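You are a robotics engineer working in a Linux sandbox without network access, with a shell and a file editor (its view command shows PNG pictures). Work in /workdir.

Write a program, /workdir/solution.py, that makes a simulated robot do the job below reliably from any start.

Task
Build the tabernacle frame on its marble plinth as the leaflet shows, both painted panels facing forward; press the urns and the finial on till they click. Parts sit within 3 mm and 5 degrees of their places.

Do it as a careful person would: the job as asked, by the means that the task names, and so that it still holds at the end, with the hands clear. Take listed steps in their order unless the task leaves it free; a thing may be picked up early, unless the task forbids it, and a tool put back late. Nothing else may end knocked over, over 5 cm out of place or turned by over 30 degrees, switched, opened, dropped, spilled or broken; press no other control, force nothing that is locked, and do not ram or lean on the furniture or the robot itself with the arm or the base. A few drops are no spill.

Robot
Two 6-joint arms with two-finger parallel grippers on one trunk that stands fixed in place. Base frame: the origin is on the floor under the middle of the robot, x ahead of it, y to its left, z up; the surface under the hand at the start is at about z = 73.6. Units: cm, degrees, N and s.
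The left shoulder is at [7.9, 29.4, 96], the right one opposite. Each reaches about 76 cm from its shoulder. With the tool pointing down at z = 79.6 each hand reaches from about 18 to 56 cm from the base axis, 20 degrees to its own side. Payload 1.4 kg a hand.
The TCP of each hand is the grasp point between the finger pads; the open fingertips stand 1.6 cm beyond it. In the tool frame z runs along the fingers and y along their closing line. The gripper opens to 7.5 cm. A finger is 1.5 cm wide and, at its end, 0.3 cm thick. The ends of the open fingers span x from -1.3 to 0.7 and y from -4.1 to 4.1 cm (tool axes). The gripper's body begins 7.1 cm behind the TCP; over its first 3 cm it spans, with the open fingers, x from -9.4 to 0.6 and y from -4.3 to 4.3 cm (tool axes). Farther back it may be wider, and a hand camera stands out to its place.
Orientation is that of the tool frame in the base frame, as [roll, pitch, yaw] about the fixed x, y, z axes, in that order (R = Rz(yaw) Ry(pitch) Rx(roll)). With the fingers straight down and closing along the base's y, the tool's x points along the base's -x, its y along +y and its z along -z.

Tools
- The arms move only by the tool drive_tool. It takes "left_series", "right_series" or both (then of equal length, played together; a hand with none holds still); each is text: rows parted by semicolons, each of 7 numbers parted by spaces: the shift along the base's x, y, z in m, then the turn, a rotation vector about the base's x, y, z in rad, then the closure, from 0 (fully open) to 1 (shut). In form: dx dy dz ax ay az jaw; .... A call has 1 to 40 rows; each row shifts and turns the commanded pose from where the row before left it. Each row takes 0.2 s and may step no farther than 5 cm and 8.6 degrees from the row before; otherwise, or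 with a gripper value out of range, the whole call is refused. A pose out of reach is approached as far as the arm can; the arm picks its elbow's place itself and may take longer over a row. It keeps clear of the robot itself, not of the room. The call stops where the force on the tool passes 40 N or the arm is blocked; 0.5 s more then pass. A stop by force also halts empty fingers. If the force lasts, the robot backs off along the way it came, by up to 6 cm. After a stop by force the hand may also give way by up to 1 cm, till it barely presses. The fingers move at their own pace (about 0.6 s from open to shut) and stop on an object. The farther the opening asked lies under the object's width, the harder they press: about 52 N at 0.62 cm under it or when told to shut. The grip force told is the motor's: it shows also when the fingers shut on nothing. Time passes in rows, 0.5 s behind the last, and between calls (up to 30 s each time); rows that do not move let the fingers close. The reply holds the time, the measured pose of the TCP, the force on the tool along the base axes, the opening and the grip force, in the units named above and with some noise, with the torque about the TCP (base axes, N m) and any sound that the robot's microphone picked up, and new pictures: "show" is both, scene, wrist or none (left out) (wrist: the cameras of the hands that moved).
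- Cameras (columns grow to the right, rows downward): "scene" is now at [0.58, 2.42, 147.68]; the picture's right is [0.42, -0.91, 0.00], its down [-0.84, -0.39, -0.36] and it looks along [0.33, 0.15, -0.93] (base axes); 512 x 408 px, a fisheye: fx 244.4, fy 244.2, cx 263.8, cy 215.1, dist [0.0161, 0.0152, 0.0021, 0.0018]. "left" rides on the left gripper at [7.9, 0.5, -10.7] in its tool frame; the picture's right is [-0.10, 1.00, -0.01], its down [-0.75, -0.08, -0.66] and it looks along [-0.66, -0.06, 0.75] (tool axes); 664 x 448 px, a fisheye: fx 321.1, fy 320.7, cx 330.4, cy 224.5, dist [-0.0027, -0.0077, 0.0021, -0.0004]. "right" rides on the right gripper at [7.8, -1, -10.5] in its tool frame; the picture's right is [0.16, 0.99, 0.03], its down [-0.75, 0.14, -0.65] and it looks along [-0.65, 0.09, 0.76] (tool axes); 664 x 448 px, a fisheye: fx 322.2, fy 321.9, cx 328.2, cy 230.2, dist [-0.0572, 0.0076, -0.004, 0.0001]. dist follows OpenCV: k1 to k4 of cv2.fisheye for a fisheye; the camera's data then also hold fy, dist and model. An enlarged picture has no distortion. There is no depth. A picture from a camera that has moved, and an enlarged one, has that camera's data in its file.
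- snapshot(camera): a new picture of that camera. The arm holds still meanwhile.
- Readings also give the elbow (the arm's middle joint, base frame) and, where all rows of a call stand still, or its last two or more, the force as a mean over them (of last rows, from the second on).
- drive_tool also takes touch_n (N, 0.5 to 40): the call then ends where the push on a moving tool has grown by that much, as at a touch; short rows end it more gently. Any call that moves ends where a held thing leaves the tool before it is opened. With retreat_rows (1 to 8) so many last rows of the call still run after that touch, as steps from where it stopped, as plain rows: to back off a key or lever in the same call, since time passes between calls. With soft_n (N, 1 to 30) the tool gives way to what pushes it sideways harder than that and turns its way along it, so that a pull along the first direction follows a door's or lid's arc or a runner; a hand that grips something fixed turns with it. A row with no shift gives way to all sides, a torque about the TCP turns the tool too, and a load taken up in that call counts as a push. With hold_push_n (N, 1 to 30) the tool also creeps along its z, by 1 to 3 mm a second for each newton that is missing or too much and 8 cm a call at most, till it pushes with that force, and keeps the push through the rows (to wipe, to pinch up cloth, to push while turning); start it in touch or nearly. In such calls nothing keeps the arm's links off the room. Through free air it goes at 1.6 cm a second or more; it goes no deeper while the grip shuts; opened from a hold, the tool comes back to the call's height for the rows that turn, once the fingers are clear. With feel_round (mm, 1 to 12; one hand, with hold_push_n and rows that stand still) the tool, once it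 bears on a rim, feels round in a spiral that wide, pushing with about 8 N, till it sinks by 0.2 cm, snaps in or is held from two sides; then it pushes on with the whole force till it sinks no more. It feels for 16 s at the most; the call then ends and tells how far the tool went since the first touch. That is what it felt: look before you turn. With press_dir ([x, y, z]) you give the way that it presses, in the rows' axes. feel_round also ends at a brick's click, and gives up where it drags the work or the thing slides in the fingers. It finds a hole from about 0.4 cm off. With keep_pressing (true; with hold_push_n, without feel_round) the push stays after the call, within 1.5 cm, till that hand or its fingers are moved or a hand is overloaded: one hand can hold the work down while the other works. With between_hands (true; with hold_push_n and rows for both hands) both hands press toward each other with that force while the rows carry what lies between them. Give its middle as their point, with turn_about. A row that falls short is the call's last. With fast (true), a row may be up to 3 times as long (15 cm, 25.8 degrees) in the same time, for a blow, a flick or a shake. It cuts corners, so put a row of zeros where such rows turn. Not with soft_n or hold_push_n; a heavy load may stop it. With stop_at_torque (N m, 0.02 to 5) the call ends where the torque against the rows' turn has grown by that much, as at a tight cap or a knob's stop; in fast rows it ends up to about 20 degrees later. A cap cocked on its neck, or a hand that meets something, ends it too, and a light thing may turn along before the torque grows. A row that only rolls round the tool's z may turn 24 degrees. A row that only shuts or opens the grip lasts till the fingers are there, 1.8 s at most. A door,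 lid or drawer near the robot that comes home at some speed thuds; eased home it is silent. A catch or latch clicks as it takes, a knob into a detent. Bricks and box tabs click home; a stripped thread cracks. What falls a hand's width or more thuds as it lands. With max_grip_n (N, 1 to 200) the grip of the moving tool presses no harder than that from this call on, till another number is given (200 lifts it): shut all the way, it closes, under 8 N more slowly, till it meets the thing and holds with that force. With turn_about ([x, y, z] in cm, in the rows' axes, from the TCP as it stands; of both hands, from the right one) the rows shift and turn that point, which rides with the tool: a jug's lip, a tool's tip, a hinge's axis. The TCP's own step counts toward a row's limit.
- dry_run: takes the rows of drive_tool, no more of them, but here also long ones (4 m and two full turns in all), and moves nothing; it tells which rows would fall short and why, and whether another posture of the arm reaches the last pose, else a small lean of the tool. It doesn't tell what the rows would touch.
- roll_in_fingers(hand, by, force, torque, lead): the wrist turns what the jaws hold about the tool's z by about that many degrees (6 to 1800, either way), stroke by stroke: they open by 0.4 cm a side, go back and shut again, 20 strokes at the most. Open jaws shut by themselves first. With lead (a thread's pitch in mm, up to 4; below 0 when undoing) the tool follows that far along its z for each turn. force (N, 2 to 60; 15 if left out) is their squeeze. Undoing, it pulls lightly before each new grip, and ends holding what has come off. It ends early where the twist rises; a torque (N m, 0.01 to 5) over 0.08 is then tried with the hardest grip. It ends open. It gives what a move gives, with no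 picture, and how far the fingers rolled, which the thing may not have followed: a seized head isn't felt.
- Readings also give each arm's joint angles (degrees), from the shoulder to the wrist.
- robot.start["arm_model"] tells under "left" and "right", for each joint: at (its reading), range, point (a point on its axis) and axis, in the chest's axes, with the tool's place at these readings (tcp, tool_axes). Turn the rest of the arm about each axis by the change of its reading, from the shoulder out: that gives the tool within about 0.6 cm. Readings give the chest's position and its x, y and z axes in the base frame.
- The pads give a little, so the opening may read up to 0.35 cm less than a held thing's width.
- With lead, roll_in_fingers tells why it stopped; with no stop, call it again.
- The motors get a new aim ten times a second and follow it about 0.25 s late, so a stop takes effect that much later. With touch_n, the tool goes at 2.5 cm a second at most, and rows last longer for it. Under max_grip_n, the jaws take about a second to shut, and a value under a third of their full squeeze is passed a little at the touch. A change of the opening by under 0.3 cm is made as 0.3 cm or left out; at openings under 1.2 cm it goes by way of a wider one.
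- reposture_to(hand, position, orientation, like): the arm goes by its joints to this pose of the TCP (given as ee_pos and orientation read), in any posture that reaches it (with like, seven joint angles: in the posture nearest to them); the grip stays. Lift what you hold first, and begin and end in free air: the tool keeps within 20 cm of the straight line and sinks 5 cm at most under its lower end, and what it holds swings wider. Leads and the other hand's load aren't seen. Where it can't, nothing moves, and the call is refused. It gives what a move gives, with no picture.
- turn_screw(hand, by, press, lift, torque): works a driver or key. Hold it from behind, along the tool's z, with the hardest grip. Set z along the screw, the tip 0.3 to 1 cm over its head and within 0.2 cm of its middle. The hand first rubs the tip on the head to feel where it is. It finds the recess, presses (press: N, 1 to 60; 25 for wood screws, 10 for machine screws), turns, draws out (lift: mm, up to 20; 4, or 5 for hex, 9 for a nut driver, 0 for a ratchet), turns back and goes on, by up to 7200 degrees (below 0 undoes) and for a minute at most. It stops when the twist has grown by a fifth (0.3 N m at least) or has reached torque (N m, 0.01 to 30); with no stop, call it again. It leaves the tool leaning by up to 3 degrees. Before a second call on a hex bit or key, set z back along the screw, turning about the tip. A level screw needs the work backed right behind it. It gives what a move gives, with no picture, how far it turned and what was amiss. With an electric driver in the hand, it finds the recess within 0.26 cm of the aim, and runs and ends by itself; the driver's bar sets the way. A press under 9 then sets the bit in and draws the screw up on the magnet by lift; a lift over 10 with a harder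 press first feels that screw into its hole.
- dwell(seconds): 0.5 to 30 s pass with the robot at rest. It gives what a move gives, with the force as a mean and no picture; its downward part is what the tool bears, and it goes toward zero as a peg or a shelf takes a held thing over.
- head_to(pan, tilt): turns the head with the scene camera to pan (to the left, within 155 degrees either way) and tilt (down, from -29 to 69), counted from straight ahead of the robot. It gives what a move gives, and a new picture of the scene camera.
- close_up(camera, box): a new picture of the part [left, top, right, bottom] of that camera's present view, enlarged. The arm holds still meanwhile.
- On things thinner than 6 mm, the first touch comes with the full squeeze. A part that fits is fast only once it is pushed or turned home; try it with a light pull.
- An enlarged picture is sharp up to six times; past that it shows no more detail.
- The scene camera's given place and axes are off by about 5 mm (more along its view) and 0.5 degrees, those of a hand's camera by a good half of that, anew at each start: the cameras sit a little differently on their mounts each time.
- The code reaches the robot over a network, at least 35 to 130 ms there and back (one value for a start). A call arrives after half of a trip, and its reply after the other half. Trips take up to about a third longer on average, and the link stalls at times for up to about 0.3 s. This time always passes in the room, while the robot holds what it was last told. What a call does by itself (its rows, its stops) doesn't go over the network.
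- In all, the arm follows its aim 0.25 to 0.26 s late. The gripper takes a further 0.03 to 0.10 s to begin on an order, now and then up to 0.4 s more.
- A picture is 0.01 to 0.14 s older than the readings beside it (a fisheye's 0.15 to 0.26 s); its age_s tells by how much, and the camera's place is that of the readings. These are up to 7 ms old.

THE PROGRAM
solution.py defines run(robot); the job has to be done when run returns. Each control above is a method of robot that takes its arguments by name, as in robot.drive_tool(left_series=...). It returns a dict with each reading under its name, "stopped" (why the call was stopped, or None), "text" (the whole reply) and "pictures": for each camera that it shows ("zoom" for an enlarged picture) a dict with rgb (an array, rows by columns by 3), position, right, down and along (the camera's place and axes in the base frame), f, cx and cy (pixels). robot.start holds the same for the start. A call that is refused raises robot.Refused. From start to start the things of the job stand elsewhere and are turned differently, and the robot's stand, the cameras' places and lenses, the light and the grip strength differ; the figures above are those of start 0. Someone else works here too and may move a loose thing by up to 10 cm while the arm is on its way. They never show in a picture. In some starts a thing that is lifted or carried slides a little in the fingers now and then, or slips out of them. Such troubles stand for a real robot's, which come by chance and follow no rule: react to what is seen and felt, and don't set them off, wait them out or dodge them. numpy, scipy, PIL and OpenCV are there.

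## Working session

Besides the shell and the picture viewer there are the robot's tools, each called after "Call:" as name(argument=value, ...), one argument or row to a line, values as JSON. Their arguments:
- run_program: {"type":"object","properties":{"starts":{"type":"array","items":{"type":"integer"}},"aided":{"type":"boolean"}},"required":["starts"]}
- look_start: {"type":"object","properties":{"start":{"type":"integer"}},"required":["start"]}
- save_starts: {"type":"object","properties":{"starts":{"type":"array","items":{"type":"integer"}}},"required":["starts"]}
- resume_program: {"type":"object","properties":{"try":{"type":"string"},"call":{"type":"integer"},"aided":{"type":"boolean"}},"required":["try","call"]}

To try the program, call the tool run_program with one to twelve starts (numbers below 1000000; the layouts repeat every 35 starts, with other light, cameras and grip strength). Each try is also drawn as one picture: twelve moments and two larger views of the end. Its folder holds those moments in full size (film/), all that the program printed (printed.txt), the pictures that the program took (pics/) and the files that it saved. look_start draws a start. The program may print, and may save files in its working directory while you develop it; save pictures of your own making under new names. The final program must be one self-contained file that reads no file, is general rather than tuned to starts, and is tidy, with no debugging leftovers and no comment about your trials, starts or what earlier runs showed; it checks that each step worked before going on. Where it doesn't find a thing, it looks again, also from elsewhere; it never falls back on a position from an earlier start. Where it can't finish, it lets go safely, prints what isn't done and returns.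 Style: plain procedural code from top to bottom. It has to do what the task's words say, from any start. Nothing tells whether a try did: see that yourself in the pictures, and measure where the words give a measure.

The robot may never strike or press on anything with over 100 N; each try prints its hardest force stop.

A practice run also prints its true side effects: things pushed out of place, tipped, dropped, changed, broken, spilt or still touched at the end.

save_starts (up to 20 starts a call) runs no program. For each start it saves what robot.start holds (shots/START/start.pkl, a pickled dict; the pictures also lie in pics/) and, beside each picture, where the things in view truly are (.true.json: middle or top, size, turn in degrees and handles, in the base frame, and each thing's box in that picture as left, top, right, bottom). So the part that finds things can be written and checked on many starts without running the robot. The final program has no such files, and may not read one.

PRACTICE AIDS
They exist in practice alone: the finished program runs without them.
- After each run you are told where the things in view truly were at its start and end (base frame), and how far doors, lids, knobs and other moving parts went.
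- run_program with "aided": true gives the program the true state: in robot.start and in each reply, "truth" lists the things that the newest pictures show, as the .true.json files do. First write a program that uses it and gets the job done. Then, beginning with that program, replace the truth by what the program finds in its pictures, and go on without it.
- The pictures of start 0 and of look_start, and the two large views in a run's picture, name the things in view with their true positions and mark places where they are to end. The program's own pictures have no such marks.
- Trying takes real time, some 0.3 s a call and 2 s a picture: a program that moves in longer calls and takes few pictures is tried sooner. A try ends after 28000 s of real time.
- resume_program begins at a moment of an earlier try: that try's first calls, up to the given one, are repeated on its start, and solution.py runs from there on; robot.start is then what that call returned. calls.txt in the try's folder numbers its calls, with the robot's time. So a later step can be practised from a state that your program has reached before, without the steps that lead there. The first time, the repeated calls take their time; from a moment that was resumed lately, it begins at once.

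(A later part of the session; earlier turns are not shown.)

```bash
cd /workdir && cat src/00_head.py src/10_geom.py src/20_shapes.py src/25_kit.py
```

```text
"""Build the tabernacle frame on its plinth with two soft arms.

Lengths are in cm and angles in degrees. A pose is a 4 x 4 matrix in the base frame.
"""
import itertools
import re

import cv2
import numpy as np
from scipy import ndimage
from scipy.optimize import least_squares
from scipy.sparse.csgraph import dijkstra
from scipy.spatial import ConvexHull, cKDTree
from scipy.spatial.distance import cdist
from scipy.spatial.transform import Rotation


# ---------------------------------------------------------------- poses

X, Y, Z = np.eye(3)
inverse = np.linalg.inv


def length(v):
    return np.sqrt(dot(v, v))


def unit(v):
    return v / np.maximum(length(v), 1e-12)[..., None]


def dot(a, b):
    return np.einsum('...k,...k->...', a, b)


def pose(axes, position):
    matrix = np.eye(4)
    matrix[:3, :3], matrix[:3, 3] = axes, position
    return matrix


def shift(offset):
    return pose(np.eye(3), offset)


def turn(vector, about=np.zeros(3)):
    """Rotation by a rotation vector in degrees, about a point."""
    axes = Rotation.from_rotvec(vector, degrees=True).as_matrix()
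    return pose(axes, about - axes @ about)


def turn_between(start, end):
    return Rotation.from_matrix(end[:3, :3] @ start[:3, :3].T).as_rotvec(degrees=True)


def moved(matrix, points):
    return np.asarray(points, float) @ matrix[:3, :3].T + matrix[:3, 3]


def angle(a, b):
    return np.degrees(np.arccos(np.clip(dot(unit(a), unit(b)), -1, 1)))


def heading(v):
    return np.degrees(np.arctan2(v[..., 1], v[..., 0]))


def compass(count):
    a = np.arange(count) * 2 * np.pi / count
    return np.stack([np.cos(a), np.sin(a), 0 * a], -1)


def spaced(a, b, step):
    """Points along a segment, none of them on its ends."""
    count = int(length(b - a) / step) + 1
    return a + ((np.arange(count) + 0.5) / count)[:, None] * (b - a)


# ---------------------------------------------------------------- shapes
# A shape is made of convex solids (they hide and they collide), edge samples (point, tangent,
# the two faces' normals, bevel), flank samples of turned surfaces (centre, radius, normal)
# and skin samples (point, normal, paint).

GOLD, BLUE, RED, MARBLE, SKY, PLAIN = range(6)
EDGE_STEP, SKIN_STEP = 0.22, 0.55


def table(*columns):
    """Samples from columns that hold a row for each sample or one row for all."""
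    columns = [np.atleast_2d(np.asarray(c, float)) for c in columns]
    return np.hstack([np.broadcast_to(c, (len(columns[0]), c.shape[1])) for c in columns])


def piece(solids=(), edges=(), skin=(), patches=()):
    return {'solids': list(solids), 'edges': list(edges), 'flanks': [], 'skin': list(skin), 'patches': list(patches)}


def edge(a, b, first, second, bevel=0.0):
    inset = bevel * (first + second) / (1 + first @ second)
    along = unit(b - a)
    return table(spaced(a + bevel * along, b - bevel * along, EDGE_STEP) - inset, along, first, second, bevel)


def face_skin(corners, normal, paint):
    if paint == PLAIN:
        return np.zeros((0, 7))
    u = unit(corners[1] - corners[0])
    frame = np.stack([u, np.cross(normal, u)])
    flat = (corners - corners[0]) @ frame.T
    lines = [spaced(flat.min(0)[[k]], flat.max(0)[[k]], SKIN_STEP)[:, 0] for k in range(2)]
    grid = np.stack(np.meshgrid(*lines), -1).reshape(-1, 2)
    sides = ConvexHull(flat).equations
    grid = grid[(grid @ sides[:, :2].T + sides[:, 2]).max(1) < 0]
    return table(corners[0] + grid @ frame, normal, paint)


def prism(outline, sweep, paint, bevel):
    """A convex outline, anticlockwise about the vector along which it is swept."""
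    low, axis = np.array(outline, float), unit(sweep)
    normals = unit(np.cross(np.roll(low, -1, 0) - low, axis))
    edges, skin = [], [face_skin(low, -axis, paint), face_skin(low + sweep, axis, paint)]
    for k, (a, b) in enumerate(zip(low, np.roll(low, -1, 0))):
        edges += [edge(a, b, normals[k], -axis, bevel), edge(a + sweep, b + sweep, normals[k], axis, bevel),
                  edge(a, a + sweep, normals[k - 1], normals[k], bevel)]
        skin.append(face_skin(np.array([a, b, b + sweep, a + sweep]), normals[k], paint))
    corners = np.vstack([low, low + sweep])
    return piece([corners - 0.3 * bevel * np.sign(corners - corners.mean(0))], edges, skin=skin)


def rectangle(long, wide, z, x=0.0, y=0.0):
    return np.array([[x + i * long / 2, y + j * wide / 2, z] for i, j in ((-1, -1), (1, -1), (1, 1), (-1, 1))])


def block(long, wide, foot, top, paint, bevel=0.0, x=0.0, y=0.0):
    return prism(rectangle(long, wide, foot, x, y), (top - foot) * Z, paint, bevel)


def rim(centre, radius, first, second):
    """A circular edge; the faces' normals are given as (outward, upward)."""
    out = compass(max(12, int(2 * np.pi * radius / EDGE_STEP)))
    return table(centre + radius * out, np.cross(Z, out), first[0] * out + first[1] * Z,
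                 second[0] * out + second[1] * Z, 0)


def turned(profile, paint, x=0.0):
    """A solid of revolution from (radius, height) pairs, foot first."""
    profile = np.array(profile, float)
    normals = np.vstack([[0, -1], unit(np.diff(profile, axis=0))[:, ::-1] * [1, -1], [0, 1]])
    made, out = piece(), compass(12)
    for k, (radius, z) in enumerate(profile):
        if normals[k] @ normals[k + 1] < 0.75:
            made['edges'].append(rim(x * X + z * Z, radius, normals[k], normals[k + 1]))
    for a, b, normal in zip(profile, profile[1:], normals[1:]):
        made['solids'].append(np.vstack([x * X + z * Z + radius * out for radius, z in (a, b)]))
        made['flanks'] += [table(x * X + z * Z, radius, normal) for radius, z in spaced(a, b, EDGE_STEP * 0.7)]
        made['skin'] += [table(x * X + z * Z + radius * out, normal[0] * out + normal[1] * Z, paint)
                         for radius, z in spaced(a, b, SKIN_STEP)]
    return made


def marking(corners, normal, paint=PLAIN):
    """A convex patch on a face."""
    corners = np.array(corners, float)
    bounds = ConvexHull(np.vstack([corners - 0.05 * normal, corners + 0.05 * normal])).equations
    return piece(edges=[edge(a, b, normal, normal) for a, b in zip(corners, np.roll(corners, -1, 0))],
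                 patches=[(bounds, paint)])


def bore(radius, z, x=0.0, up=1):
    return piece(edges=[rim(x * X + z * Z, radius, (0, up), (0, up))])


def shape(pieces, scale=1.0):
    def joined(key, width, lengths):
        rows = np.vstack([np.zeros((0, width))] + [r for p in pieces for r in p[key]])
        rows[:, lengths] *= scale
        return rows

    solids = [s * scale for p in pieces for s in p['solids']]
    planes = [np.unique(ConvexHull(s).equations.round(5), axis=0) for s in solids]
    most, corners = max(map(len, planes)), np.vstack(solids)
    low, high = corners.min(0), corners.max(0)
    middle, skin = (low + high) / 2, joined('skin', 7, [0, 1, 2])
    for bounds, paint in (patch for p in pieces for patch in p['patches']):
        skin[(skin[:, :3] / scale @ bounds[:, :3].T + bounds[:, 3]).max(1) < 0, 6] = paint
    return {'planes': np.array([p[np.arange(most) % len(p)] for p in planes]),
            'boxes': np.array([[s.min(0), s.max(0)] for s in solids]),
            'corners': corners, 'middle': middle, 'size': high - low, 'radius': length(corners - middle).max(),
            'edges': joined('edges', 13, [0, 1, 2, 12]), 'flanks': joined('flanks', 6, [0, 1, 2, 3]), 'skin': skin}


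# ---------------------------------------------------------------- the kit
# Nominal sizes. Each part's origin is the middle of its foot, x runs along the frame, -y is the front.

ENDS = (-1, 1)
SPAN, URN_SPAN, TENON_SPAN, HOLE = 7.5, 8.3, 3.4, 0.44


def peg(foot, top, x=0.0):
    return turned([(0.4, foot), (0.4, top - 0.265), (0.245, top)], PLAIN, x)


def painting(wide, forward, foot, top, paint):
    corners = [(-wide / 2, -forward, foot), (wide / 2, -forward, foot), (wide / 2, -forward, top), (-wide / 2, -forward, top)]
    return piece(patches=marking(corners, -Y, paint)['patches'])


def kit_pieces():
    gable = [(6.4, 0), (6.4, 0.7), (1.05, 3.6), (-1.05, 3.6), (-6.4, 0.7), (-6.4, 0)]
    field = [(4.72, 0.63), (0.3, 2.95), (-0.3, 2.95), (-4.72, 0.63)]
    return {
        'plinth': [block(22, 7.5, 0, 2, MARBLE, 0.05), marking(rectangle(10.94, 0.87, 2), Z)]
        + [block(1.25, 1.25, 2, 3.2, PLAIN, 0.12, end * SPAN) for end in ENDS],
        'landscape': [block(10.6, 1, 0, 13.1, GOLD, 0.05), painting(9.6, 0.5, 2.5, 12.6, PLAIN),
                      painting(8.6, 0.5, 10.2, 12.2, SKY)],
        'sill': [block(20.6, 5.2, 0, 1.2, GOLD, 0.1), marking(rectangle(10.84, 1.19, 1.2), Z)]
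        + [bore(HOLE, 1.2, end * SPAN) for end in ENDS] + [bore(HOLE, 0, end * SPAN, -1) for end in ENDS],
        'cornice': [block(21.4, 5.6, 0, 1, GOLD, 0.1)]
        + [block(0.8, 0.8, 1, 1.8, PLAIN, 0.12, end * TENON_SPAN) for end in ENDS]
        + [bore(HOLE, 1, end * URN_SPAN) for end in ENDS] + [bore(HOLE, 0, end * URN_SPAN, -1) for end in ENDS],
        'frieze': [block(19, 3.8, 0, 2.2, BLUE, 0.1)] + [peg(2.2, 4.1, end * URN_SPAN) for end in ENDS]
        + [bore(HOLE, 0, end * SPAN, -1) for end in ENDS] + [painting(19, end * 1.9, 0, 2.2, PLAIN) for end in ENDS],
        'pediment': [prism([(x, 1.2, z) for x, z in gable], -2.4 * Y, GOLD, 0.08), peg(3.6, 4.5)]
        + [marking([(x, end * 1.21, z) for x, z in field], end * Y, BLUE) for end in ENDS],
        'apron': [block(10.8, 0.8, 0, 3.55, GOLD, 0.05), painting(10.4, 0.4, 0.2, 3.35, BLUE)],
        'column': [turned([(1.06, 0), (0.92, 9.2)], RED), peg(9.2, 11.7), bore(HOLE, 0, up=-1)],
        'pedestal': [block(3.8, 3.8, 0, 3, BLUE, 0.1), peg(3, 5)]
        + [marking([1.91 * n + 1.5 * Z + 1.15 * v for v in (Z, np.cross(Z, n), -Z, np.cross(n, Z))], n, GOLD)
           for n in compass(4)],
        'capital': [turned([(1.03, 0), (1.03, 0.82)], GOLD), block(3, 3, 0.82, 1.6, GOLD, 0.08),
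                    bore(HOLE, 1.6), bore(HOLE, 0, up=-1)],
        'base': [turned([(1.52, 0), (1.52, 0.77), (1.3, 0.91), (1.42, 1.23), (1.28, 1.6)], GOLD), peg(1.6, 2.5),
                 bore(HOLE, 0, up=-1)],
        'urn': [turned([(1.04, 0), (1.04, 0.91), (0.85, 1.2), (1.19, 1.9), (1.19, 2.58), (0.69, 2.89), (0.27, 3.5)],
                       GOLD), bore(0.4, 0, up=-1)],
        'finial': [turned([(0.91, 0), (0.91, 0.97), (1, 1.4), (0.86, 2.09), (0.19, 2.97)], RED), bore(0.4, 0, up=-1)],
    }


# How many there are of each kind, and in how many turns about z it looks the same (0: round).
COUNT = dict(plinth=1, landscape=1, sill=1, cornice=1, frieze=1, pediment=1, apron=1,
             column=2, pedestal=2, capital=2, base=2, urn=2, finial=1)
FOLDS = dict(plinth=2, landscape=1, sill=2, cornice=2, frieze=2, pediment=2, apron=1,
             column=0, pedestal=4, capital=4, base=0, urn=0, finial=0)

# The turns from upright in which each kind can rest, the likeliest first.
RESTS = dict(plinth=[0 * X], landscape=[0 * X, 90 * X, -90 * X], sill=[0 * X, 180 * X, 90 * X],
             cornice=[0 * X, 90 * X, 162 * X], frieze=[0 * X, 90 * X], pediment=[0 * X, 90 * X],
             apron=[0 * X, 90 * X, -90 * X], column=[0 * X, 91 * Y], pedestal=[0 * X, 90 * Y],
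             capital=[0 * X, 180 * Y, 90 * Y], base=[0 * X, 92 * Y, 139 * Y], urn=[86 * Y, 0 * X],
             finial=[86 * Y, 0 * X])

MAT_SIZE, MAT_THICKNESS, MAT_BORDER = np.array([105.7, 53.7]), 0.83, 0.5


def mat_pieces():
    racks = [block(1.31, 0.74, 0, high, PLAIN, 0, x + i * span, y + j * gap)
             for x, y, span, gap, high in ((0, 3.03, 4, 0.84, 1), (32.95, 3.52, 3.8, 0.93, 1.6))
             for i in ENDS for j in ENDS]
    studs = [block(0.6, 0.6, 0, 0.65, PLAIN, 0.15, x, -4.73) for x in (27.47, 34.45)]
    border = marking(rectangle(*MAT_SIZE - 2 * MAT_BORDER, 0), Z)
    return [block(*MAT_SIZE, -MAT_THICKNESS, 0, PLAIN), border], racks + studs


def bulk(*boxes):
    """A shape that only hides and collides, from boxes given by their ranges in x, y and z."""
    return shape([piece([np.array(list(itertools.product(*box)), float) for box in boxes])])


def furnish(world):
    """Build the shapes at the world's scale, and put the fixtures where the mat is."""
    scale, mat, at = world['scale'], world['mat'], world['mat']['pose']
    world['shapes'] = {kind: shape(pieces, scale) for kind, pieces in kit_pieces().items()}
    for part in world['parts']:
        part['shape'] = world['shapes'][part['kind']]
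    mat['shape'], racks = (shape(pieces, scale) for pieces in mat_pieces())
    mat['shape']['edges'] = mat['shape']['edges'][::7]
    world['racks'] = {'shape': racks, 'pose': at}
    wedge = [(x, y, z) for x in (-21.1, 21.1) for y, z in ((-0.2, 0), (16.5, 0), (14.8, 26.6), (16.5, 26.6))]
    world['easel'] = {'shape': shape([piece([np.array(wedge)])]), 'pose': at @ shift(7.2 * scale * Y)}
    crossbar = {'shape': bulk(((-10, 17), (-38, 38), (70, 90))), 'pose': np.eye(4)}
    world['fixtures'] = [world['racks'], world['easel'], crossbar]
    world['table'] = {'shape': bulk(((-150, 150), (-45, 90), (-20, -MAT_THICKNESS * scale))), 'pose': at}
    left, rear, right = -MAT_SIZE[0] * scale / 2 - 10, MAT_SIZE[1] * scale / 2 + 4, world['wall'] * scale
    beyond = [((right, 150), (-120, 60), (-20, 150)), ((-100, 100), (rear, 90), (-20, 150)),
              ((-150, left), (0, 60), (-20, 40)), ((-150, left), (-45, 0), (-20, 4))]
    mast = {'shape': bulk(((-14, 0), (-6, 6), (80, 160)), ((-14, 7), (-9, 9), (138, 160))), 'pose': np.eye(4)}
    world['room'] = [world['table'], mast] + [{'shape': bulk(box), 'pose': at} for box in beyond]


def rescale(world, ratio):
    """Grow the world about the scene camera, which sees no difference."""
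    eye = world['scene']['pose'][:3, 3]
    for item in world['parts'] + [world['mat']] + [seen for arm in world['arms'] for seen in arm['sightings']]:
        item['pose'] = shift((ratio - 1) * (item['pose'][:3, 3] - eye)) @ item['pose']
    world['scale'] *= ratio
    furnish(world)


def blockers(world):
    return world['parts'] + world['fixtures'] + [world['mat']]


def beyond_mat(world, points):
    """How far outside the mat's ends and its long sides the points lie."""
    return np.abs(moved(inverse(world['mat']['pose']), points)[..., :2]) - MAT_SIZE * world['scale'] / 2


def settled(world, form, axes, place):
    """The pose of a shape let down with its middle over a place, till it touches the mat or the table."""
    at = pose(axes, place - axes @ form['middle'])
    points = moved(at, np.vstack([form['corners'], form['skin'][:, :3]]))
    floor = world['mat']['pose'][2, 3] - MAT_THICKNESS * world['scale'] * (beyond_mat(world, points).max(1) > 0)
    return shift((floor - points[:, 2]).max() * Z) @ at
```

```bash
cd /workdir && cat src/30_camera.py src/40_fit.py
```

```text
# ---------------------------------------------------------------- pictures

# Brightness and two hues; the hues weigh more, as shadows leave them alone.
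TONES = np.float32([[0.22, 0.22, 0.22], [1.0, -1.0, 0.0], [0.5, 0.5, -1.0]]).T


def camera_pose(picture):
    axes = np.stack([picture['right'], picture['down'], picture['along']], 1)
    return pose(Rotation.from_matrix(axes).as_matrix(), picture['position'])


def make_view(picture, camera, balls=np.zeros((0, 4))):
    """A picture made ready for fitting. The camera is a dict that holds its pose; the balls stand for the arms."""
    rgb = cv2.GaussianBlur(picture['rgb'].astype(np.float32), (0, 0), 0.8) + 30
    return {'camera': camera, 'balls': balls, 'size': np.array(rgb.shape[1::-1]), 'dist': picture.get('dist'),
            'focal': np.array([picture['f'], picture.get('fy', picture['f'])]),
            'centre': np.array([picture['cx'], picture['cy']]) - 0.5, 'rgb': rgb, 'tones': np.log(rgb) @ TONES}


def mosaic(tiles, focal=950):
    """One picture from enlarged pictures that share their camera's axes."""
    corners = np.array([(np.outer((0, 1), t['rgb'].shape[1::-1]) - [t['cx'], t['cy']]) * focal / t['f'] for t in tiles])
    low = corners[:, 0].min(0)
    size = (corners[:, 1].max(0) - low).astype(int)
    total = np.zeros((size[1], size[0], 4), np.float32)
    for tile, corner in zip(tiles, corners[:, 0] - low):
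        ratio = focal / tile['f']
        feather = np.outer(*(np.bartlett(n) for n in tile['rgb'].shape[:2]))[..., None]
        total += cv2.warpAffine(np.dstack([tile['rgb'] * feather, feather]).astype(np.float32),
                                np.c_[ratio * np.eye(2), corner + (ratio - 1) / 2], size)
    return dict(tiles[0], rgb=total[..., :3] / np.maximum(total[..., 3:], 1e-9), f=focal, cx=-low[0], cy=-low[1])


def eye_of(view):
    return view['camera']['pose'][:3, 3]


def lens_stretch(view, off):
    return 1 + sum(k * np.minimum(off, 1.3) ** (2 * n + 2) for n, k in enumerate(view['dist']))


def project(view, points):
    local = moved(inverse(view['camera']['pose']), points)
    if view['dist'] is None:
        flat = local[..., :2] / np.maximum(local[..., 2:], 1e-3)
    else:
        off = np.arctan2(length(local[..., :2]), local[..., 2])
        flat = unit(local[..., :2]) * (off * lens_stretch(view, off))[..., None]
    return view['centre'] + view['focal'] * flat


def sight_lines(view, pixels):
    flat = (np.asarray(pixels) - view['centre']) / view['focal']
    if view['dist'] is not None:
        off = bent = length(flat)
        for _ in range(4):
            off = bent / lens_stretch(view, off)
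        flat = unit(flat) * np.tan(np.minimum(off, 1.5))[..., None]
    return unit(flat @ view['camera']['pose'][:3, :2].T + view['camera']['pose'][:3, 2])


def on_level(view, pixels, z):
    """Where the sight lines through the pixels meet a height."""
    lines = sight_lines(view, pixels)
    return eye_of(view) + lines * (z - eye_of(view)[2]) / np.minimum(lines[..., 2:], -0.01)


def in_frame(view, pixels, border=3):
    inside = ((pixels > border) & (pixels < view['size'] - 1 - border)).all(-1)
    if view['dist'] is not None:
        inside &= length((pixels - view['centre']) / view['focal']) < 0.98
    return inside


def sample(image, pixels):
    flat = pixels.reshape(-1, 2).astype(np.float32)
    padded = np.resize(flat, (len(flat) // 1024 + 1, 1024, 2)) if len(flat) else np.zeros((1, 1, 2), np.float32)
    values = cv2.remap(image, padded, None, cv2.INTER_LINEAR, borderMode=cv2.BORDER_REPLICATE)
    return values.reshape(-1, *image.shape[2:])[:len(flat)].reshape(pixels.shape[:-1] + image.shape[2:])


def hidden(eye, points, things, balls):
    """Which of the points have one of the things or balls between them and the eye."""
    far = length(points - eye)
    rays = (points - eye) / far[:, None]

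    def shadowed(spheres):
        middles, radii = spheres[:, :3] - eye, spheres[:, 3]
        depth = rays @ middles.T
        return (dot(middles, middles) - depth ** 2 < radii ** 2) & (depth - radii < far[:, None]) & (depth > -radii)

    covered = shadowed(balls[length(balls[:, :3] - eye) > balls[:, 3] + 1.5] + [0, 0, 0, 0.2]).any(1)
    spheres = np.array([[*middle_of(thing), thing['shape']['radius']] for thing in things]).reshape(-1, 4)
    for thing, near in zip(things, shadowed(spheres).T):
        near = np.flatnonzero(near & ~covered)
        if len(near):
            normals, offsets = thing['shape']['planes'][..., :3], thing['shape']['planes'][..., 3]
            outside = normals @ ((eye - thing['pose'][:3, 3]) @ thing['pose'][:3, :3]) + offsets
            rate = normals @ (rays[near] @ thing['pose'][:3, :3]).T + 1e-12
            meet = -outside[..., None] / rate
            enter = np.where(rate < 0, meet, 0.0).max(1)
            leave = np.where(rate > 0, meet, np.inf).min(1)
            covered[near] = (np.minimum(leave, far[near]) - enter > 0.08).any(0)
    return covered


def middle_of(thing):
    return moved(thing['pose'], thing['shape']['middle'])


def visible(view, points, things):
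    """The numbers of those points that a view shows."""
    keep = np.flatnonzero(in_frame(view, project(view, points)))
    return keep[~hidden(eye_of(view), points[keep], things, view['balls'])] if len(keep) else keep


def contour(thing, eye):
    """Points, tangents and weights of the edges that a thing turns to an eye, and the way out of its outline."""
    eye = moved(inverse(thing['pose']), eye)
    point, tangent, first, second, bevel = np.split(thing['shape']['edges'], [3, 6, 9, 12], 1)
    sight = unit(eye - point)
    facing = np.sort([dot(first, sight), dot(second, sight)], 0)
    between, across = unit(first + second), unit(np.cross(tangent, sight))
    outline = facing[0] < 0
    across = across * (np.sign(dot(across, between)) * outline)[:, None]
    point = point + bevel * np.where(outline[:, None], across, between)
    bend = dot(first, second)
    weight = np.where(outline | (bend > 0.999), 1.0, 0.3 * (bend < 0.75)) * (facing[1] > 0.12)
    in_shade = np.minimum(first @ thing['pose'][2, :3], second @ thing['pose'][2, :3]) < -0.9
    weight *= np.where((np.abs(facing[0]) < 0.06) | in_shade, 0.3, 1)
    points, tangents, weights, ways_out = [point], [tangent], [weight], [across]
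    centre, radius, outward, upward = np.split(thing['shape']['flanks'], [3, 4, 5], 1)
    level = (eye - centre) * [1, 1, 0]
    cosine = (radius - upward * (eye - centre)[:, 2:] / outward) / length(level)[:, None]
    for side in (-1, 1):
        out = cosine * unit(level) + side * np.sqrt(np.maximum(1 - cosine ** 2, 0)) * np.cross(Z, unit(level))
        points.append(centre + radius * out)
        tangents.append(outward * Z - upward * out)
        weights.append(1.0 * (np.abs(cosine[:, 0]) < 0.9))
        ways_out.append(outward * out + upward * Z)
    weights = np.concatenate(weights)
    shown, axes = np.flatnonzero(weights), thing['pose'][:3, :3]
    return (moved(thing['pose'], np.vstack(points)[shown]), np.vstack(tangents)[shown] @ axes.T, weights[shown],
            np.vstack(ways_out)[shown] @ axes.T)


def seen_contour(view, thing, things):
    found = contour(thing, eye_of(view))
    keep = visible(view, found[0], things)
    return [column[keep] for column in found]


def seen_skin(view, thing, things):
    """Points and paints of the surface that a view shows."""
    skin = thing['shape']['skin']
    points, normals = moved(thing['pose'], skin[:, :3]), skin[:, 3:6] @ thing['pose'][:3, :3].T
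    facing = np.flatnonzero((dot(normals, unit(eye_of(view) - points)) > 0.3) & (skin[:, 6] != PLAIN))
    keep = facing[visible(view, points[facing], things)]
    return points[keep], skin[keep, 6].astype(int)


def pixel_normals(view, points, tangents):
    pixels = project(view, points)
    along = unit(project(view, points + 0.01 * tangents) - pixels)
    return pixels, along[:, ::-1] * [1, -1]


def edge_candidates(view, pixels, normals, reach, count=4):
    """Offsets along each normal at which the picture has an edge running the right way, and their strengths."""
    steps = np.arange(-reach - 2, reach + 3)
    along = normals[:, ::-1] * [1, -1]
    line = pixels[:, None] + steps[:, None] * normals[:, None]
    before, on, after = (sample(view['rgb'], line + k * along[:, None]) for k in (-1.5, 0, 1.5))
    profile = (before + on + after) / 3
    slope = (profile[:, 2:] - profile[:, :-2]) / 2
    left, peak, right, sideways = (length(change / profile[:, 2:-2] @ TONES) for change in
                                   (slope[:, :-2], slope[:, 1:-1], slope[:, 2:], (after - before)[:, 2:-2] / 3))
    vertex = 0.5 * (right - left) / np.maximum(2 * peak - left - right, 1e-6)
    strength = np.where((np.abs(vertex) < 0.75) & (peak > 0.012) & (peak > 1.5 * sideways), peak, 0)
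    strength[:, 1:][strength[:, :-1] > 0] = 0
    offset = steps[2:-2] + vertex * (strength > 0)
    top = np.argsort(-strength, 1)[:, :count]
    return np.take_along_axis(offset, top, 1), np.take_along_axis(strength, top, 1)


def edge_field(view, blur):
    """Edge directions as doubled angles, nearly independent of contrast."""
    fields = view.setdefault('fields', {})
    if blur not in fields:
        gx, gy = (cv2.Sobel(view['tones'], cv2.CV_32F, 1 - k, k, scale=1 / 8) for k in range(2))
        xx, yy, xy = dot(gx, gx), dot(gy, gy), dot(gx, gy)
        fields[blur] = cv2.GaussianBlur(np.dstack([xx - yy, 2 * xy]) / (xx + yy + 0.03 ** 2)[..., None], (0, 0), blur)
    return fields[blur]


def best_shift(view, found, blur, reach):
    """How well a contour covers the edges when best shifted, by up to so many pixels, and that shift."""
    points, tangents, weights = (column[::len(column) // 300 + 1] for column in found[:3])
    pixels, normals = pixel_normals(view, points, tangents)
    doubled = np.stack([normals[:, 0] ** 2 - normals[:, 1] ** 2, 2 * normals[:, 0] * normals[:, 1]], 1)
    count = int(reach / blur) + 1
    shifts = blur * np.mgrid[-count:count + 1, -count:count + 1].reshape(2, -1).T
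    scores = np.einsum('snk,nk->s', sample(edge_field(view, blur), pixels + shifts[:, None]), doubled * weights[:, None])
    scores = scores / (weights.sum() + 5) - 1e-4 * length(shifts)
    return scores.max(), shifts[scores.argmax()]


def best(entries):
    return max(entries, key=lambda entry: entry[0])

# ---------------------------------------------------------------- fitting poses to edges

def among(item, items):
    return any(item is other for other in items)


def without(items, *dropped):
    return [item for item in items if not among(item, dropped)]


def freedom(members, centre, shifts, turns, axes=np.eye(3)):
    """Things and cameras that may move as one, by about so many cm along and degrees about the axes."""
    basis = np.zeros((6, 6))
    basis[:3, :3], basis[3:, 3:] = axes * shifts, axes * np.radians(turns)
    return {'members': members, 'centre': np.array(centre), 'basis': basis}


def edge_matches(view, thing, things, spread):
    """For each contour point: how its edge moves with it in pixels per cm, the miss in pixels, and a weight."""
    points, tangents, weights, ways_out = seen_contour(view, thing, things)
    if len(points) < 5:
        return None
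    pixels, normals = pixel_normals(view, points, tangents)
    rates = dot(project(view, points[:, None] + 0.01 * np.eye(3)) - pixels[:, None], normals[:, None]) / 0.01
    blur = np.maximum(spread * length(rates), 0.7)
    offsets, strengths = edge_candidates(view, pixels, normals, min(int(3 * np.median(blur)) + 1, 90))
    likely = strengths / (strengths + 0.06) * np.exp(-0.5 * (offsets / blur[:, None]) ** 2)
    top = np.arange(len(points)), likely.argmax(1)
    close = (strengths[top] > 0) & (np.abs(offsets[top]) < 0.8 + 0.05 * length(rates))
    trust = weights * likely[top] / (likely.sum(1) + 0.15) / (0.25 + (0.02 * length(rates)) ** 2 + 0.05 * blur ** 2)
    return {'points': points, 'rates': rates, 'misses': offsets[top], 'trust': trust / 10,
            'shown': weights.sum(), 'matched': weights @ close}


def fit(views, targets, things, freedoms, spreads):
    """Move the freedoms' members till the targets' contours lie on the views' edges; gives the covariance."""
    amounts = np.zeros(6 * len(freedoms))
    for spread in spreads:
        normal, pull = np.eye(len(amounts)), -amounts
        for view, thing in itertools.product(views, targets):
            found = edge_matches(view, thing, things, spread)
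            if found is not None:
                slopes = np.zeros((len(found['points']), len(amounts)))
                for k, free in enumerate(freedoms):
                    sense = among(thing, free['members']) - among(view['camera'], free['members'])
                    if sense:
                        levers = np.cross(found['points'] - free['centre'], found['rates'])
                        slopes[:, 6 * k:6 * k + 6] = sense * np.hstack([found['rates'], levers]) @ free['basis']
                normal = normal + slopes.T @ (slopes * found['trust'][:, None])
                pull = pull + slopes.T @ (found['trust'] * found['misses'])
        steps = np.linalg.solve(normal, pull)
        amounts = amounts + steps
        for free, step in zip(freedoms, steps.reshape(-1, 6)):
            twist = free['basis'] @ step
            for member in free['members']:
                member['pose'] = shift(twist[:3]) @ turn(np.degrees(twist[3:]), free['centre']) @ member['pose']
            free['centre'] = free['centre'] + twist[:3]
    return inverse(normal)


def agreement(views, targets, things):
    """The share of the targets' visible contour that lies on edges, and the number of visible samples."""
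    found = [edge_matches(view, thing, things, 0.04) for view in views for thing in targets]
    shown = sum(f['shown'] for f in found if f)
    return sum(f['matched'] for f in found if f) / max(shown, 1), shown


def swing_into_line(view, targets, things, degrees):
    """Turn a view's camera by up to so many degrees, till the contours roughly cover the edges."""
    found = group_contour(view, targets, things)
    camera, start, tried = view['camera'], view['camera']['pose'], []
    for roll in 1.5 * np.arange(-(degrees // 1.5), degrees // 1.5 + 1):
        camera['pose'] = start @ turn(roll * Z)
        score, offset = best_shift(view, found, 2, np.radians(degrees) * view['focal'][0])
        right, down = np.degrees(offset / view['focal'])
        tried.append((score, camera['pose'] @ turn([down, -right, 0])))
    camera['pose'] = best(tried)[1]


def group_contour(view, group, things):
    return [np.concatenate(column) for column in zip(*(seen_contour(view, thing, things) for thing in group))]


def slide_into_line(view, group, others, reach, yaws):
    """Slide things on their level, by up to so many cm, till their contours roughly cover the edges."""
    middle, tried = middle_of(group[0]), []
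    pixels = reach * view['focal'][0] / length(middle - eye_of(view))
    for yaw in yaws:
        trial = [dict(thing, pose=turn(yaw * Z, middle) @ thing['pose']) for thing in group]
        score, offset = best_shift(view, group_contour(view, trial, others + trial), int(pixels / 16) + 1, pixels)
        place = on_level(view, project(view, middle) + offset, middle[2])
        tried.append((score, shift(place - middle) @ turn(yaw * Z, middle)))
    for thing in group:
        thing['pose'] = best(tried)[1] @ thing['pose']
```

```bash
cd /workdir && cat src/50_find.py src/60_arm.py src/62_body.py
```

```text
# ---------------------------------------------------------------- finding things

HUES = {GOLD: (76, 32), BLUE: (250, 28), RED: (30, 22), MARBLE: (186, 30), SKY: (220, 50)}
GOOD_MATCH = 0.5


def find_mat(world, view, level):
    """Find the mat by its pale border, taking it to lie at that height, and the table's end on its right."""
    ridges = np.minimum(cv2.morphologyEx(view['tones'] @ np.float32([1.5, 0, 1]), cv2.MORPH_TOPHAT, np.ones((15, 15))), 0.15)
    step = 0.3
    lines = np.arange(-85, 85, step), np.arange(-55, 55, step)
    grid = np.dstack(np.meshgrid(*lines, [0]))
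    tried = []
    for yaw in np.arange(-115, -65, 0.7):
        frame = shift([52, 0, level]) @ turn(yaw * Z)
        seen = sample(ridges, project(view, moved(frame, grid)))
        sums = [seen.sum(k) for k in range(2)]
        sums = [row - np.convolve(row, np.ones(15) / 15, 'same') for row in sums]
        for scale in np.arange(0.86, 1.1, 0.0025):
            apart = np.round((MAT_SIZE - MAT_BORDER) * scale / step).astype(int)
            pairs = [np.sqrt(np.maximum(row[n:], 0) * np.maximum(row[:-n], 0)) for row, n in zip(sums, apart)]
            middle = [line[pair.argmax()] + n * step / 2 for line, pair, n in zip(lines, pairs, apart)]
            tried.append((sum(map(np.max, pairs)), scale, frame @ shift([*middle, 0])))
    _, world['scale'], at = best(tried)
    mat = world['mat'] = {'pose': at, 'shape': shape(mat_pieces()[0], world['scale'])}
    fit([view], [mat], [], [freedom([mat], at[:3, 3], 1, [0.5, 0.5, 1])], (0.6, 0.5, 0.4, 0.3, 0.2, 0.15, 0.1, 0.1, 0.05))
    levelling = turn(np.degrees(np.cross(mat['pose'][:3, 2], Z)), eye_of(view))
    for item in (mat, view['camera']):
        item['pose'] = levelling @ item['pose']
    across = MAT_SIZE[0] / 2 + np.arange(1, 30, 0.5)
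    strip = np.dstack(np.meshgrid(across, np.arange(-22, 22), [-MAT_THICKNESS])) * world['scale']
    hues = np.median(sample(view['tones'], project(view, moved(mat['pose'], strip))), 0)[:, 1:]
    world['wall'] = across[np.append(length(hues[:-1] - hues[0]) > 0.1, True).argmax()]
    furnish(world)
    return agreement([view], [mat], world['fixtures'])[0] > 0.4


def paint_maps(world, view):
    """For each paint, how much each pixel looks like it; the mat's grey is the reference."""
    if 'paints' not in view:
        pixels = np.dstack(np.meshgrid(*(np.arange(1.5, n, 4) for n in view['size'])))
        points = on_level(view, pixels, world['mat']['pose'][2, 3])
        outside, hues = beyond_mat(world, points).max(-1), sample(view['tones'], pixels)[..., 1:]

        def bare(where):
            some = slice(None, None, where.sum() // 2000 + 1)
            return hues[where][some][visible(view, points[where][some], blockers(world))]

        on_mat, on_table = bare(outside < -2), bare((outside > -0.5) & (outside < 3))
        if len(on_mat) > 100:
            view['camera']['grey'][:] = np.median(on_mat, 0)
        grey = view['camera']['grey']
        off_mat = cv2.resize(outside.astype(np.float32), view['size']) > -1
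        maps = []
        for direction, width in map(np.radians, HUES.values()):
            axes = np.float32([[np.cos(direction), np.sin(direction)], [-np.sin(direction), np.cos(direction)]])
            along, across = np.moveaxis((view['tones'][..., 1:] - grey) @ axes.T, -1, 0)
            table_tint = np.percentile((on_table - grey) @ axes[0], 90) if len(on_table) > 50 else 0.3 * axes[0, 1]
            least = np.where(off_mat, np.float32(np.clip(table_tint + 0.04, 0.05, 0.42)), np.float32(0.05))
            maps.append(np.clip((along - least) / 0.08, 0, 1)
                        * np.clip((along * float(np.tan(width)) - np.abs(across)) / 0.05 + 0.5, 0, 1))
        view['paints'] = maps
    return view['paints']


def painted(maps, pixels, paints):
    """The maps' values at the pixels, each in its own paint."""
    values = np.zeros(pixels.shape[:-1], np.float32)
    for paint in set(paints):
        values[..., paints == paint] = sample(maps[paint], pixels[..., paints == paint, :])
    return values


def main_paint(form):
    return int(form['skin'][0, 6])


def fringe(view, points, ways_out):
    """Points just outside an outline."""
    apart = 0.15 + 3 * length(points - eye_of(view)) / view['focal'][0]
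    return (points + apart[:, None] * ways_out)[length(ways_out) > 0.5]


def likeness(world, views, thing, others):
    """From 0 to 1: how well the views bear out a thing's pose, by its edges and paints."""
    things, inside, around = others + [thing], [], []
    for view in views:
        maps = paint_maps(world, view)
        points, paints = seen_skin(view, thing, things)
        inside.append(painted(maps, project(view, points), paints))
        points, _, _, ways_out = seen_contour(view, thing, things)
        beside = on_level(view, project(view, fringe(view, points, ways_out)), world['mat']['pose'][2, 3] + 0.05)
        around.append(sample(maps[main_paint(thing['shape'])], project(view, beside[visible(view, beside, things)])))
    inside, around = np.concatenate(inside), np.concatenate(around)
    matched, shown = agreement(views, [thing], things)
    filled, spilt = (inside.sum() + 0.5) / (len(inside) + 1), around.sum() / (len(around) + 5)
    return matched * shown / (shown + 3) * np.sqrt(filled) * (1 - spilt)


def blobs(world, view, known, near=None, reach=0):
    """Patches of paint that the known things leave unexplained, and maps that count for and against each paint."""
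    maps, step = paint_maps(world, view), 3
    some = np.max([m[1::step, 1::step] for m in maps], 0) > 0.5
    pixels = np.argwhere(some)[:, ::-1] * step + 1
    points = on_level(view, pixels, world['mat']['pose'][2, 3] - MAT_THICKNESS)
    explained = np.zeros(some.shape, np.uint8)
    explained[some] = ~in_frame(view, pixels) | hidden(eye_of(view), points, without(known, world['mat']), view['balls'])
    explained = cv2.dilate(explained, np.ones((3, 3)))
    wanted = beyond_mat(world, points).max(1) < 10
    some[some] = wanted if near is None else wanted & (length(np.cross(near - eye_of(view), sight_lines(view, pixels))) < reach)
    labels, count = ndimage.label(ndimage.binary_fill_holes(ndimage.binary_opening(some & (explained == 0), np.ones((2, 2)))))
    cells = np.argwhere(labels)
    patches = [cells[labels[labels > 0] == k, ::-1] * step - 0.5 for k in range(1, count)]
    weight = 1 - cv2.resize(explained.astype(np.float32), view['size'])
    return patches, [(2 * m - 1) * weight for m in maps]


def on_edge(world, place):
    return -0.6 < beyond_mat(world, place).max() < 1.8


def stances(world, kind, rests, place):
    """For each way of resting at a place, the orientations through a full turn."""
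    form, mat = world['shapes'][kind], world['mat']['pose']
    side = beyond_mat(world, place).argmax()
    outward = mat[:3, side] * np.sign((place - mat[:3, 3]) @ mat[:3, side])
    for rest, tilt in itertools.product(rests, (0, 15, 30) if on_edge(world, place) else (0,)):
        folds = FOLDS[kind] if abs(turn(rest)[2, 2]) > 0.99 else 1
        radius = length(moved(turn(rest), form['corners'] - form['middle'])[:, :2]).max()
        yaws = np.linspace(0, 360 / folds, int(8 * radius / folds) + 2, endpoint=False) if folds else [0]
        yield [(turn(tilt * np.cross(Z, outward)) @ turn(yaw * Z) @ turn(rest))[:3, :3] for yaw in yaws]


def resting_freedom(world, thing):
    middle = middle_of(thing)
    if moved(thing['pose'], thing['shape']['corners'])[:, 2].min() > world['mat']['pose'][2, 3] + 0.8:
        return freedom([thing], middle, 0.2, 3)
    if on_edge(world, middle):
        return freedom([thing], middle, [0.7, 0.7, 0.1], [5, 5, 12])
    return freedom([thing], middle, [0.7, 0.7, 0.003], [0.01, 0.01, 12])


def proposals(world, view, kind, rests, patch, votes):
    """The few poses in which a kind of part would best cover a patch."""
    form, level, centre = world['shapes'][kind], world['mat']['pose'][2, 3], patch.mean(0)
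    shifts = (patch - centre)[np.random.default_rng(0).permutation(len(patch))[:700], None]
    open_view, found = dict(view, balls=np.zeros((0, 4))), []
    for turns in stances(world, kind, rests, on_level(view, centre, level + 0.8)):
        ring = []
        for axes in turns:
            height = level - ((form['corners'] - form['middle']) @ axes[2]).min()
            thing = {'shape': form, 'pose': pose(axes, on_level(view, centre, height) - axes @ form['middle'])}
            points, paints = seen_skin(open_view, thing, [])
            rims, _, _, ways_out = contour(thing, eye_of(view))
            beside = fringe(view, rims, ways_out)
            beside = beside[~hidden(eye_of(view), 2 * beside - eye_of(view), [thing], open_view['balls'])]
            some = np.random.default_rng(0).permutation(len(points))[:60]
            scores = (painted(votes, project(view, points[some]) + shifts, paints[some]).sum(1) / max(len(some), 10)
                      - 0.6 * sample(votes[main_paint(form)], project(view, beside[::len(beside) // 40 + 1]) + shifts).mean(1))
            ring.append((scores.max(), axes, centre + shifts[scores.argmax(), 0], height))
        found += [entry for k, entry in enumerate(ring) if entry[0] >= max(ring[k - 1][0], ring[(k + 1) % len(ring)][0], 0.45)]
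    for _, axes, pixel, height in sorted(found, key=lambda entry: -entry[0])[:2 + len(rests) + len(found) // 4]:
        thing = {'kind': kind, 'shape': form}
        for _ in range(2):
            thing['pose'] = settled(world, form, axes, on_level(view, pixel, height))
            height = middle_of(thing)[2]
        yield thing


def best_match(world, views, kinds, known, patch, votes, any_rest):
    """The part, of these kinds, that explains a patch of the first view best."""
    view, matches = views[0], [{'score': 0}]
    far = length(on_level(view, patch.mean(0), world['mat']['pose'][2, 3]) - eye_of(view))
    for kind in kinds:
        form = world['shapes'][kind]
        area = (sample(votes[main_paint(form)], patch) > 0).sum() * (3 * far / view['focal'][0]) ** 2
        if area > 0.2 * form['size'].max() * min(form['size'][:2]):
            for thing in proposals(world, view, kind, RESTS[kind][:None if any_rest else 1], patch, votes):
                for reach in (6, 0.9) if main_paint(form) == MARBLE else (0.9,):
                    slide_into_line(view, [thing], known, reach, np.linspace(-1, 1, 7) * min(90 / form['size'].max(), 24))
                fit(views, [thing], known + [thing], [resting_freedom(world, thing)], (0.1, 0.3, 0.25, 0.15, 0.07, 0.04))
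                matches.append(dict(thing, score=likeness(world, views, thing, known)))
    return max(matches, key=lambda match: match['score'])


def missing_kinds(world):
    return [kind for kind, count in COUNT.items() if sum(part['kind'] == kind for part in world['parts']) < count]


def find_parts(world, view):
    """Add to the world what the view shows of the missing parts, the surest and likeliest first."""
    any_rest = False
    while missing_kinds(world):
        count, (patches, votes) = len(world['parts']), blobs(world, view, blockers(world))
        matches = [best_match(world, [view], missing_kinds(world), blockers(world), patch, votes, any_rest)
                   for patch in patches]
        matches = sorted((m for m in matches if m['score'] > GOOD_MATCH), key=lambda match: -match['score'])
        for match in matches:
            apart = gaps(table(middle_of(match), 0), world['parts'], 1)[0] > 0
            if apart and match['score'] > matches[0]['score'] - 0.2 and match['kind'] in missing_kinds(world):
                world['parts'].append(match)
        if len(world['parts']) == count:
            if any_rest:
                return
            any_rest = True

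# ---------------------------------------------------------------- arms
# An arm's true pose differs from its readings. The model of that difference has 22 numbers:
# shift and turn of the foot, six joint offsets, four sags, shift and turn of the camera's mount.
# What the latest picture shows beyond that model is the trim, which holds till the arm travels on.

ERROR_SPREAD = np.repeat([2.5, 1.5, 3.0, 0.4, 0.3, 0.4], [3, 3, 6, 4, 3, 3])
STIFFNESS = np.repeat([122, 17.5], 3)  # N cm per degree
FULL_OPENING = 7.5


def make_arm(start, name):
    model = start['arm_model'][name]
    real = length(np.array(model['axis'])) > 0.5
    point, axis, at = (np.array(model[key])[real] for key in ('point', 'axis', 'at'))
    tool_axes = np.array(model['tool_axes'])
    upper, fore = point[2] - point[1], point[3] - point[2]
    drop = point[4] - point[3] - dot(point[4] - point[3], axis[4]) * axis[4]
    arm = {'name': name, 'side': np.sign(axis[0][2]), 'limits': np.array(model['range'])[real],
           'foot': np.array([*point[0][:2], point[1][2]]) + start['chest position'],
           'links': [length((point[1] - point[0])[:2]), length(upper), length(fore), length(drop)],
           'crook': at[2] - angle(upper, fore), 'tip': tool_axes @ (model['tcp'] - point[3] - drop),
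           'errors': np.zeros(22), 'trim': np.eye(4), 'sightings': [], 'held': None, 'opening': FULL_OPENING,
           'grey': np.zeros(2, np.float32)}
    read_arm(arm, start)
    arm['aim'] = arm['read']
    arm['mount'] = inverse(arm['read']) @ camera_pose(start['pictures'][name])
    return arm


def read_arm(arm, reply):
    name = arm['name']
    axes = Rotation.from_euler('xyz', reply[name + '_orientation'], degrees=True).as_matrix()
    arm['read'] = pose(axes, reply[name + '_ee_pos'])
    arm['joints'] = solve_joints(arm, arm['read'])[0]
    arm['width'] = reply[name + '_grip_width']
    arm['force'] = np.array(reply.get(name + '_mean force', reply[name + '_wrist_force']))
    carry_along(arm)


def carry_along(arm):
    if arm['held']:
        arm['held']['pose'] = tool_pose(arm) @ arm['held']['in_hand']


def hinge(offset, axis, degrees):
    """Poses that shift and then turn about a coordinate axis, one for each angle."""
    matrix = np.tile(shift(offset), np.shape(degrees) + (1, 1))
    i, j = (axis + 1) % 3, (axis + 2) % 3
    matrix[..., i, i] = matrix[..., j, j] = np.cos(np.radians(degrees))
    matrix[..., j, i] = np.sin(np.radians(degrees))
    matrix[..., i, j] = -matrix[..., j, i]
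    return matrix


def link_poses(arm, joints):
    """Poses of the six links and of the tool, as the readings would give them."""
    (out, upper, fore, drop), side, q = arm['links'], arm['side'], np.moveaxis(joints, -1, 0)
    steps = [hinge(arm['foot'], 2, side * q[0]), hinge(out * X, 1, q[1]), hinge(upper * Z, 1, q[2] - arm['crook']),
             hinge(fore * Z, 1, q[3] + arm['crook']), hinge(drop * Z, 0, side * (q[4] - 90)),
             hinge(0 * Z, 2, side * q[5]), shift(arm['tip'])]
    return list(itertools.accumulate(steps, np.matmul))


def solve_joints(arm, tools):
    """Joint angles at which the readings give these tool poses, and the cosine of the elbow's bend."""
    (out, upper, fore, drop), side = arm['links'], arm['side']
    x, z = tools[..., :3, 0], tools[..., :3, 2]
    wrist = tools[..., :3, 3] - tools[..., :3, :3] @ arm['tip'] - arm['foot']
    radial = unit(wrist * [1, 1, 0])
    swing = np.arcsin(np.clip(dot(z, np.cross(Z, radial)), -1, 1))
    pitch = np.pi - np.arctan2(dot(z, radial), -z[..., 2])
    far, high = dot(wrist, radial) - out - drop * np.sin(pitch), wrist[..., 2] - drop * np.cos(pitch)
    stretch = (far ** 2 + high ** 2 - upper ** 2 - fore ** 2) / (2 * upper * fore)
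    bend = np.arccos(np.clip(stretch, -1, 1))
    shoulder = np.arctan2(far, high) - np.arctan2(fore * np.sin(bend), upper + fore * np.cos(bend))
    elbow = bend + np.radians(arm['crook'])
    unrolled = radial * np.cos(pitch)[..., None] - Z * np.sin(pitch)[..., None]
    roll = np.arctan2(dot(np.cross(unrolled, x), z), dot(unrolled, x))
    joints = [side * np.radians(heading(radial)), shoulder, elbow, pitch - shoulder - elbow,
              np.pi / 2 - side * swing, side * roll]
    return np.degrees(np.stack(joints, -1)), stretch


def joint_errors(arm, joints, errors):
    links = link_poses(arm, joints)
    weight = links[5][..., :3, 3] + 4 * links[5][..., :3, 2]
    wrong = np.zeros(np.shape(joints)) + errors[6:12]
    for k, axis, lever in ((1, 1, 30), (2, 1, 30), (3, 1, 12), (4, 0, 12)):
        torque = np.cross(weight - links[k][..., :3, 3], -Z)
        wrong[..., k] += errors[11 + k] * dot(torque, links[k][..., :3, axis]) / lever
    return wrong


def foot_error(arm, errors):
    return arm['trim'] @ shift(errors[:3]) @ turn(errors[3:6], arm['foot'])


def true_links(arm, joints, errors=None):
    errors = arm['errors'] if errors is None else errors
    foot = foot_error(arm, errors)
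    return [foot @ link for link in link_poses(arm, joints + joint_errors(arm, joints, errors))]


def true_mount(arm, errors=None):
    errors = arm['errors'] if errors is None else errors
    return arm['mount'] @ shift(errors[16:19]) @ turn(errors[19:22])


def tool_pose(arm):
    return true_links(arm, arm['joints'])[-1]


def joints_for(arm, tools):
    """Joint readings that truly put the tool at these poses, and the degrees left to the nearest limit."""
    joints, stretch = solve_joints(arm, inverse(foot_error(arm, arm['errors'])) @ tools)
    joints = joints - joint_errors(arm, joints - arm['errors'][6:12], arm['errors'])
    room = np.minimum(joints - arm['limits'][:, 0], arm['limits'][:, 1] - joints).min(-1)
    room = np.minimum(room, joints[..., 2] - arm['crook'] - 8)
    return joints, np.where(stretch < 1, room, -90)


def overdrive(arm, joints, points):
    """Degrees by which the joints' command must lead for each newton that presses down at a point of the hand."""
    torques = [dot(np.cross(points - link[..., :3, 3], -Z), link[..., :3, axis]) * (1 if axis == 1 else arm['side'])
               for link, axis in zip(true_links(arm, joints), (2, 1, 1, 1, 0, 2))]
    return np.stack(torques, -1) / STIFFNESS


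def misfits(arm, errors, sightings):
    """How far the model's camera poses lie from those that the pictures gave, in units of their noise.

    Sightings from much the same posture count as one.
    """
    seen, joints, weights = (np.array([s[key] for s in sightings]) for key in ('pose', 'joints', 'weight'))
    model = true_links(arm, joints, errors)[-1] @ true_mount(arm, errors)
    turns = Rotation.from_matrix(seen[:, :3, :3] @ model[:, :3, :3].transpose(0, 2, 1)).as_rotvec()
    misses = np.einsum('nij,nj->ni', weights, np.hstack([seen[:, :3, 3] - model[:, :3, 3], turns]))
    discount = (1 + dot(misses, misses) / 16) ** 0.3 * np.sqrt((cdist(joints, joints) < 12).sum(1))
    return np.append(misses / discount[:, None], errors / ERROR_SPREAD)


def calibrate(arm):
    arm['trim'] = np.eye(4)
    arm['errors'] = least_squares(lambda errors: misfits(arm, errors, arm['sightings']), arm['errors'],
                                  x_scale=ERROR_SPREAD, ftol=1e-3).x

# ---------------------------------------------------------------- clearance
# The arms are covered with balls (x, y, z, radius); the fingers' balls are tight, the others generous.

def beads(a, b, radius, count):
    return table(np.linspace(a, b, count), radius)


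def finger_balls():
    rows = []
    for z in (1.52, 1.25, 0.85, 0.35, -0.3, -1.1, -2, -3.2, -4.6, -6):
        low, high, thick = (np.interp(z, FINGER_SECTIONS[:, 0], column) for column in FINGER_SECTIONS.T[1:])
        rows.append(beads((low + thick / 2, thick / 2, z), (high - thick / 2, thick / 2, z), thick / 2, 4))
    return np.vstack(rows)


# Along a finger: z, its range in x, and its thickness.
FINGER_SECTIONS = np.array([(-6, -9.2, 1.1, 3), (-4.8, -8.5, 1.1, 3), (-3.4, -4.4, 1, 2.9), (-2, -3.2, 0.95, 2),
                            (0, -1.6, 0.75, 1.1), (1.7, -0.55, 0.55, 0.3)])
FINGER_SHAPES = {side: shape([piece([np.array([(x, side * y, z) for z, low, high, thick in FINGER_SECTIONS
                                               for x in (low, high) for y in (0, thick)])])]) for side in ENDS}
FINGER = finger_balls()
PALM = np.vstack([beads((-8.2, y, -8), (-0.6, y, -8), 2.1, 4) for y in (-2.8, -0.9, 0.9, 2.8)]
                 + [beads((-7.4, 0, -11.5), (-4.4, 0, -11.5), 3.7, 2)])
LINK_BALLS = [beads(-5 * Z, 0 * Z, 5.5, 2), beads(4 * Z, 26.4 * Z, 5.2, 6), beads((-5.8, 0, 1.4), 25.2 * Z, 4.4, 7),
              np.vstack([beads((-3, 0, 3.5), (-7.5, 0, 7.4), 4, 3)]), beads(-Z, 2 * Z, 3.9, 2)]


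def placed_balls(poses, balls):
    centres = balls[:, :3] @ np.swapaxes(poses[..., :3, :3], -1, -2) + poses[..., None, :3, 3]
    return np.concatenate([centres, np.broadcast_to(balls[:, 3:], centres.shape[:-1] + (1,))], -1)


def hand_balls(arm, opening):
    finger = FINGER + [0, opening / 2, 0, 0]
    camera = moved(arm['mount'], -1.0 * Z)
    return np.vstack([finger, finger * [1, -1, 1, 1], PALM, beads((0, 0, -11.3), camera, 1.1, 6), [[*camera, 2.5]]])


def arm_balls(arm, joints, opening):
    links = true_links(arm, joints)
    return np.concatenate([placed_balls(link, balls) for link, balls in zip(links, LINK_BALLS)]
                          + [placed_balls(links[-1], hand_balls(arm, opening))], -2)


def gaps(balls, things, most):
    """Each ball's distance from the nearest of the things, or the given most if that is less."""
    centres, radii = np.ascontiguousarray(balls.reshape(-1, 4)[:, :3].T), balls[..., 3].ravel()
    found = np.full(len(radii), float(most))
    low, high = centres - radii - most, centres + radii + most
    for thing in things:
        form, corners = thing['shape'], moved(thing['pose'], thing['shape']['corners'])
        overlap = (low < corners.max(0)[:, None]) & (high > corners.min(0)[:, None])
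        near = np.flatnonzero(overlap[0] & overlap[1] & overlap[2])
        local = thing['pose'][:3, :3].T @ (centres[:, near] - thing['pose'][:3, 3:])
        for planes, box in zip(form['planes'], form['boxes'][..., None]) if len(near) else ():
            apart = np.sqrt((np.maximum(np.maximum(box[0] - local, local - box[1]), 0) ** 2).sum(0))
            nearer = np.flatnonzero(apart - radii[near] < found[near])
            by_planes = (planes[:, :3] @ local[:, nearer] + planes[:, 3:]).max(0)
            apart = np.where(by_planes > 0, np.maximum(by_planes, apart[nearer]), by_planes)
            found[near[nearer]] = np.minimum(found[near[nearer]], apart - radii[near[nearer]])
    return found.reshape(balls.shape[:-1])


def ball_gaps(balls, others, most):
    flat = balls.reshape(-1, 4)
    apart, nearest = cKDTree(others[:, :3]).query(flat[:, :3], distance_upper_bound=most + 11)
    return np.minimum(apart - np.append(others[:, 3], 0)[nearest] - flat[:, 3], most).reshape(balls.shape[:-1])
```

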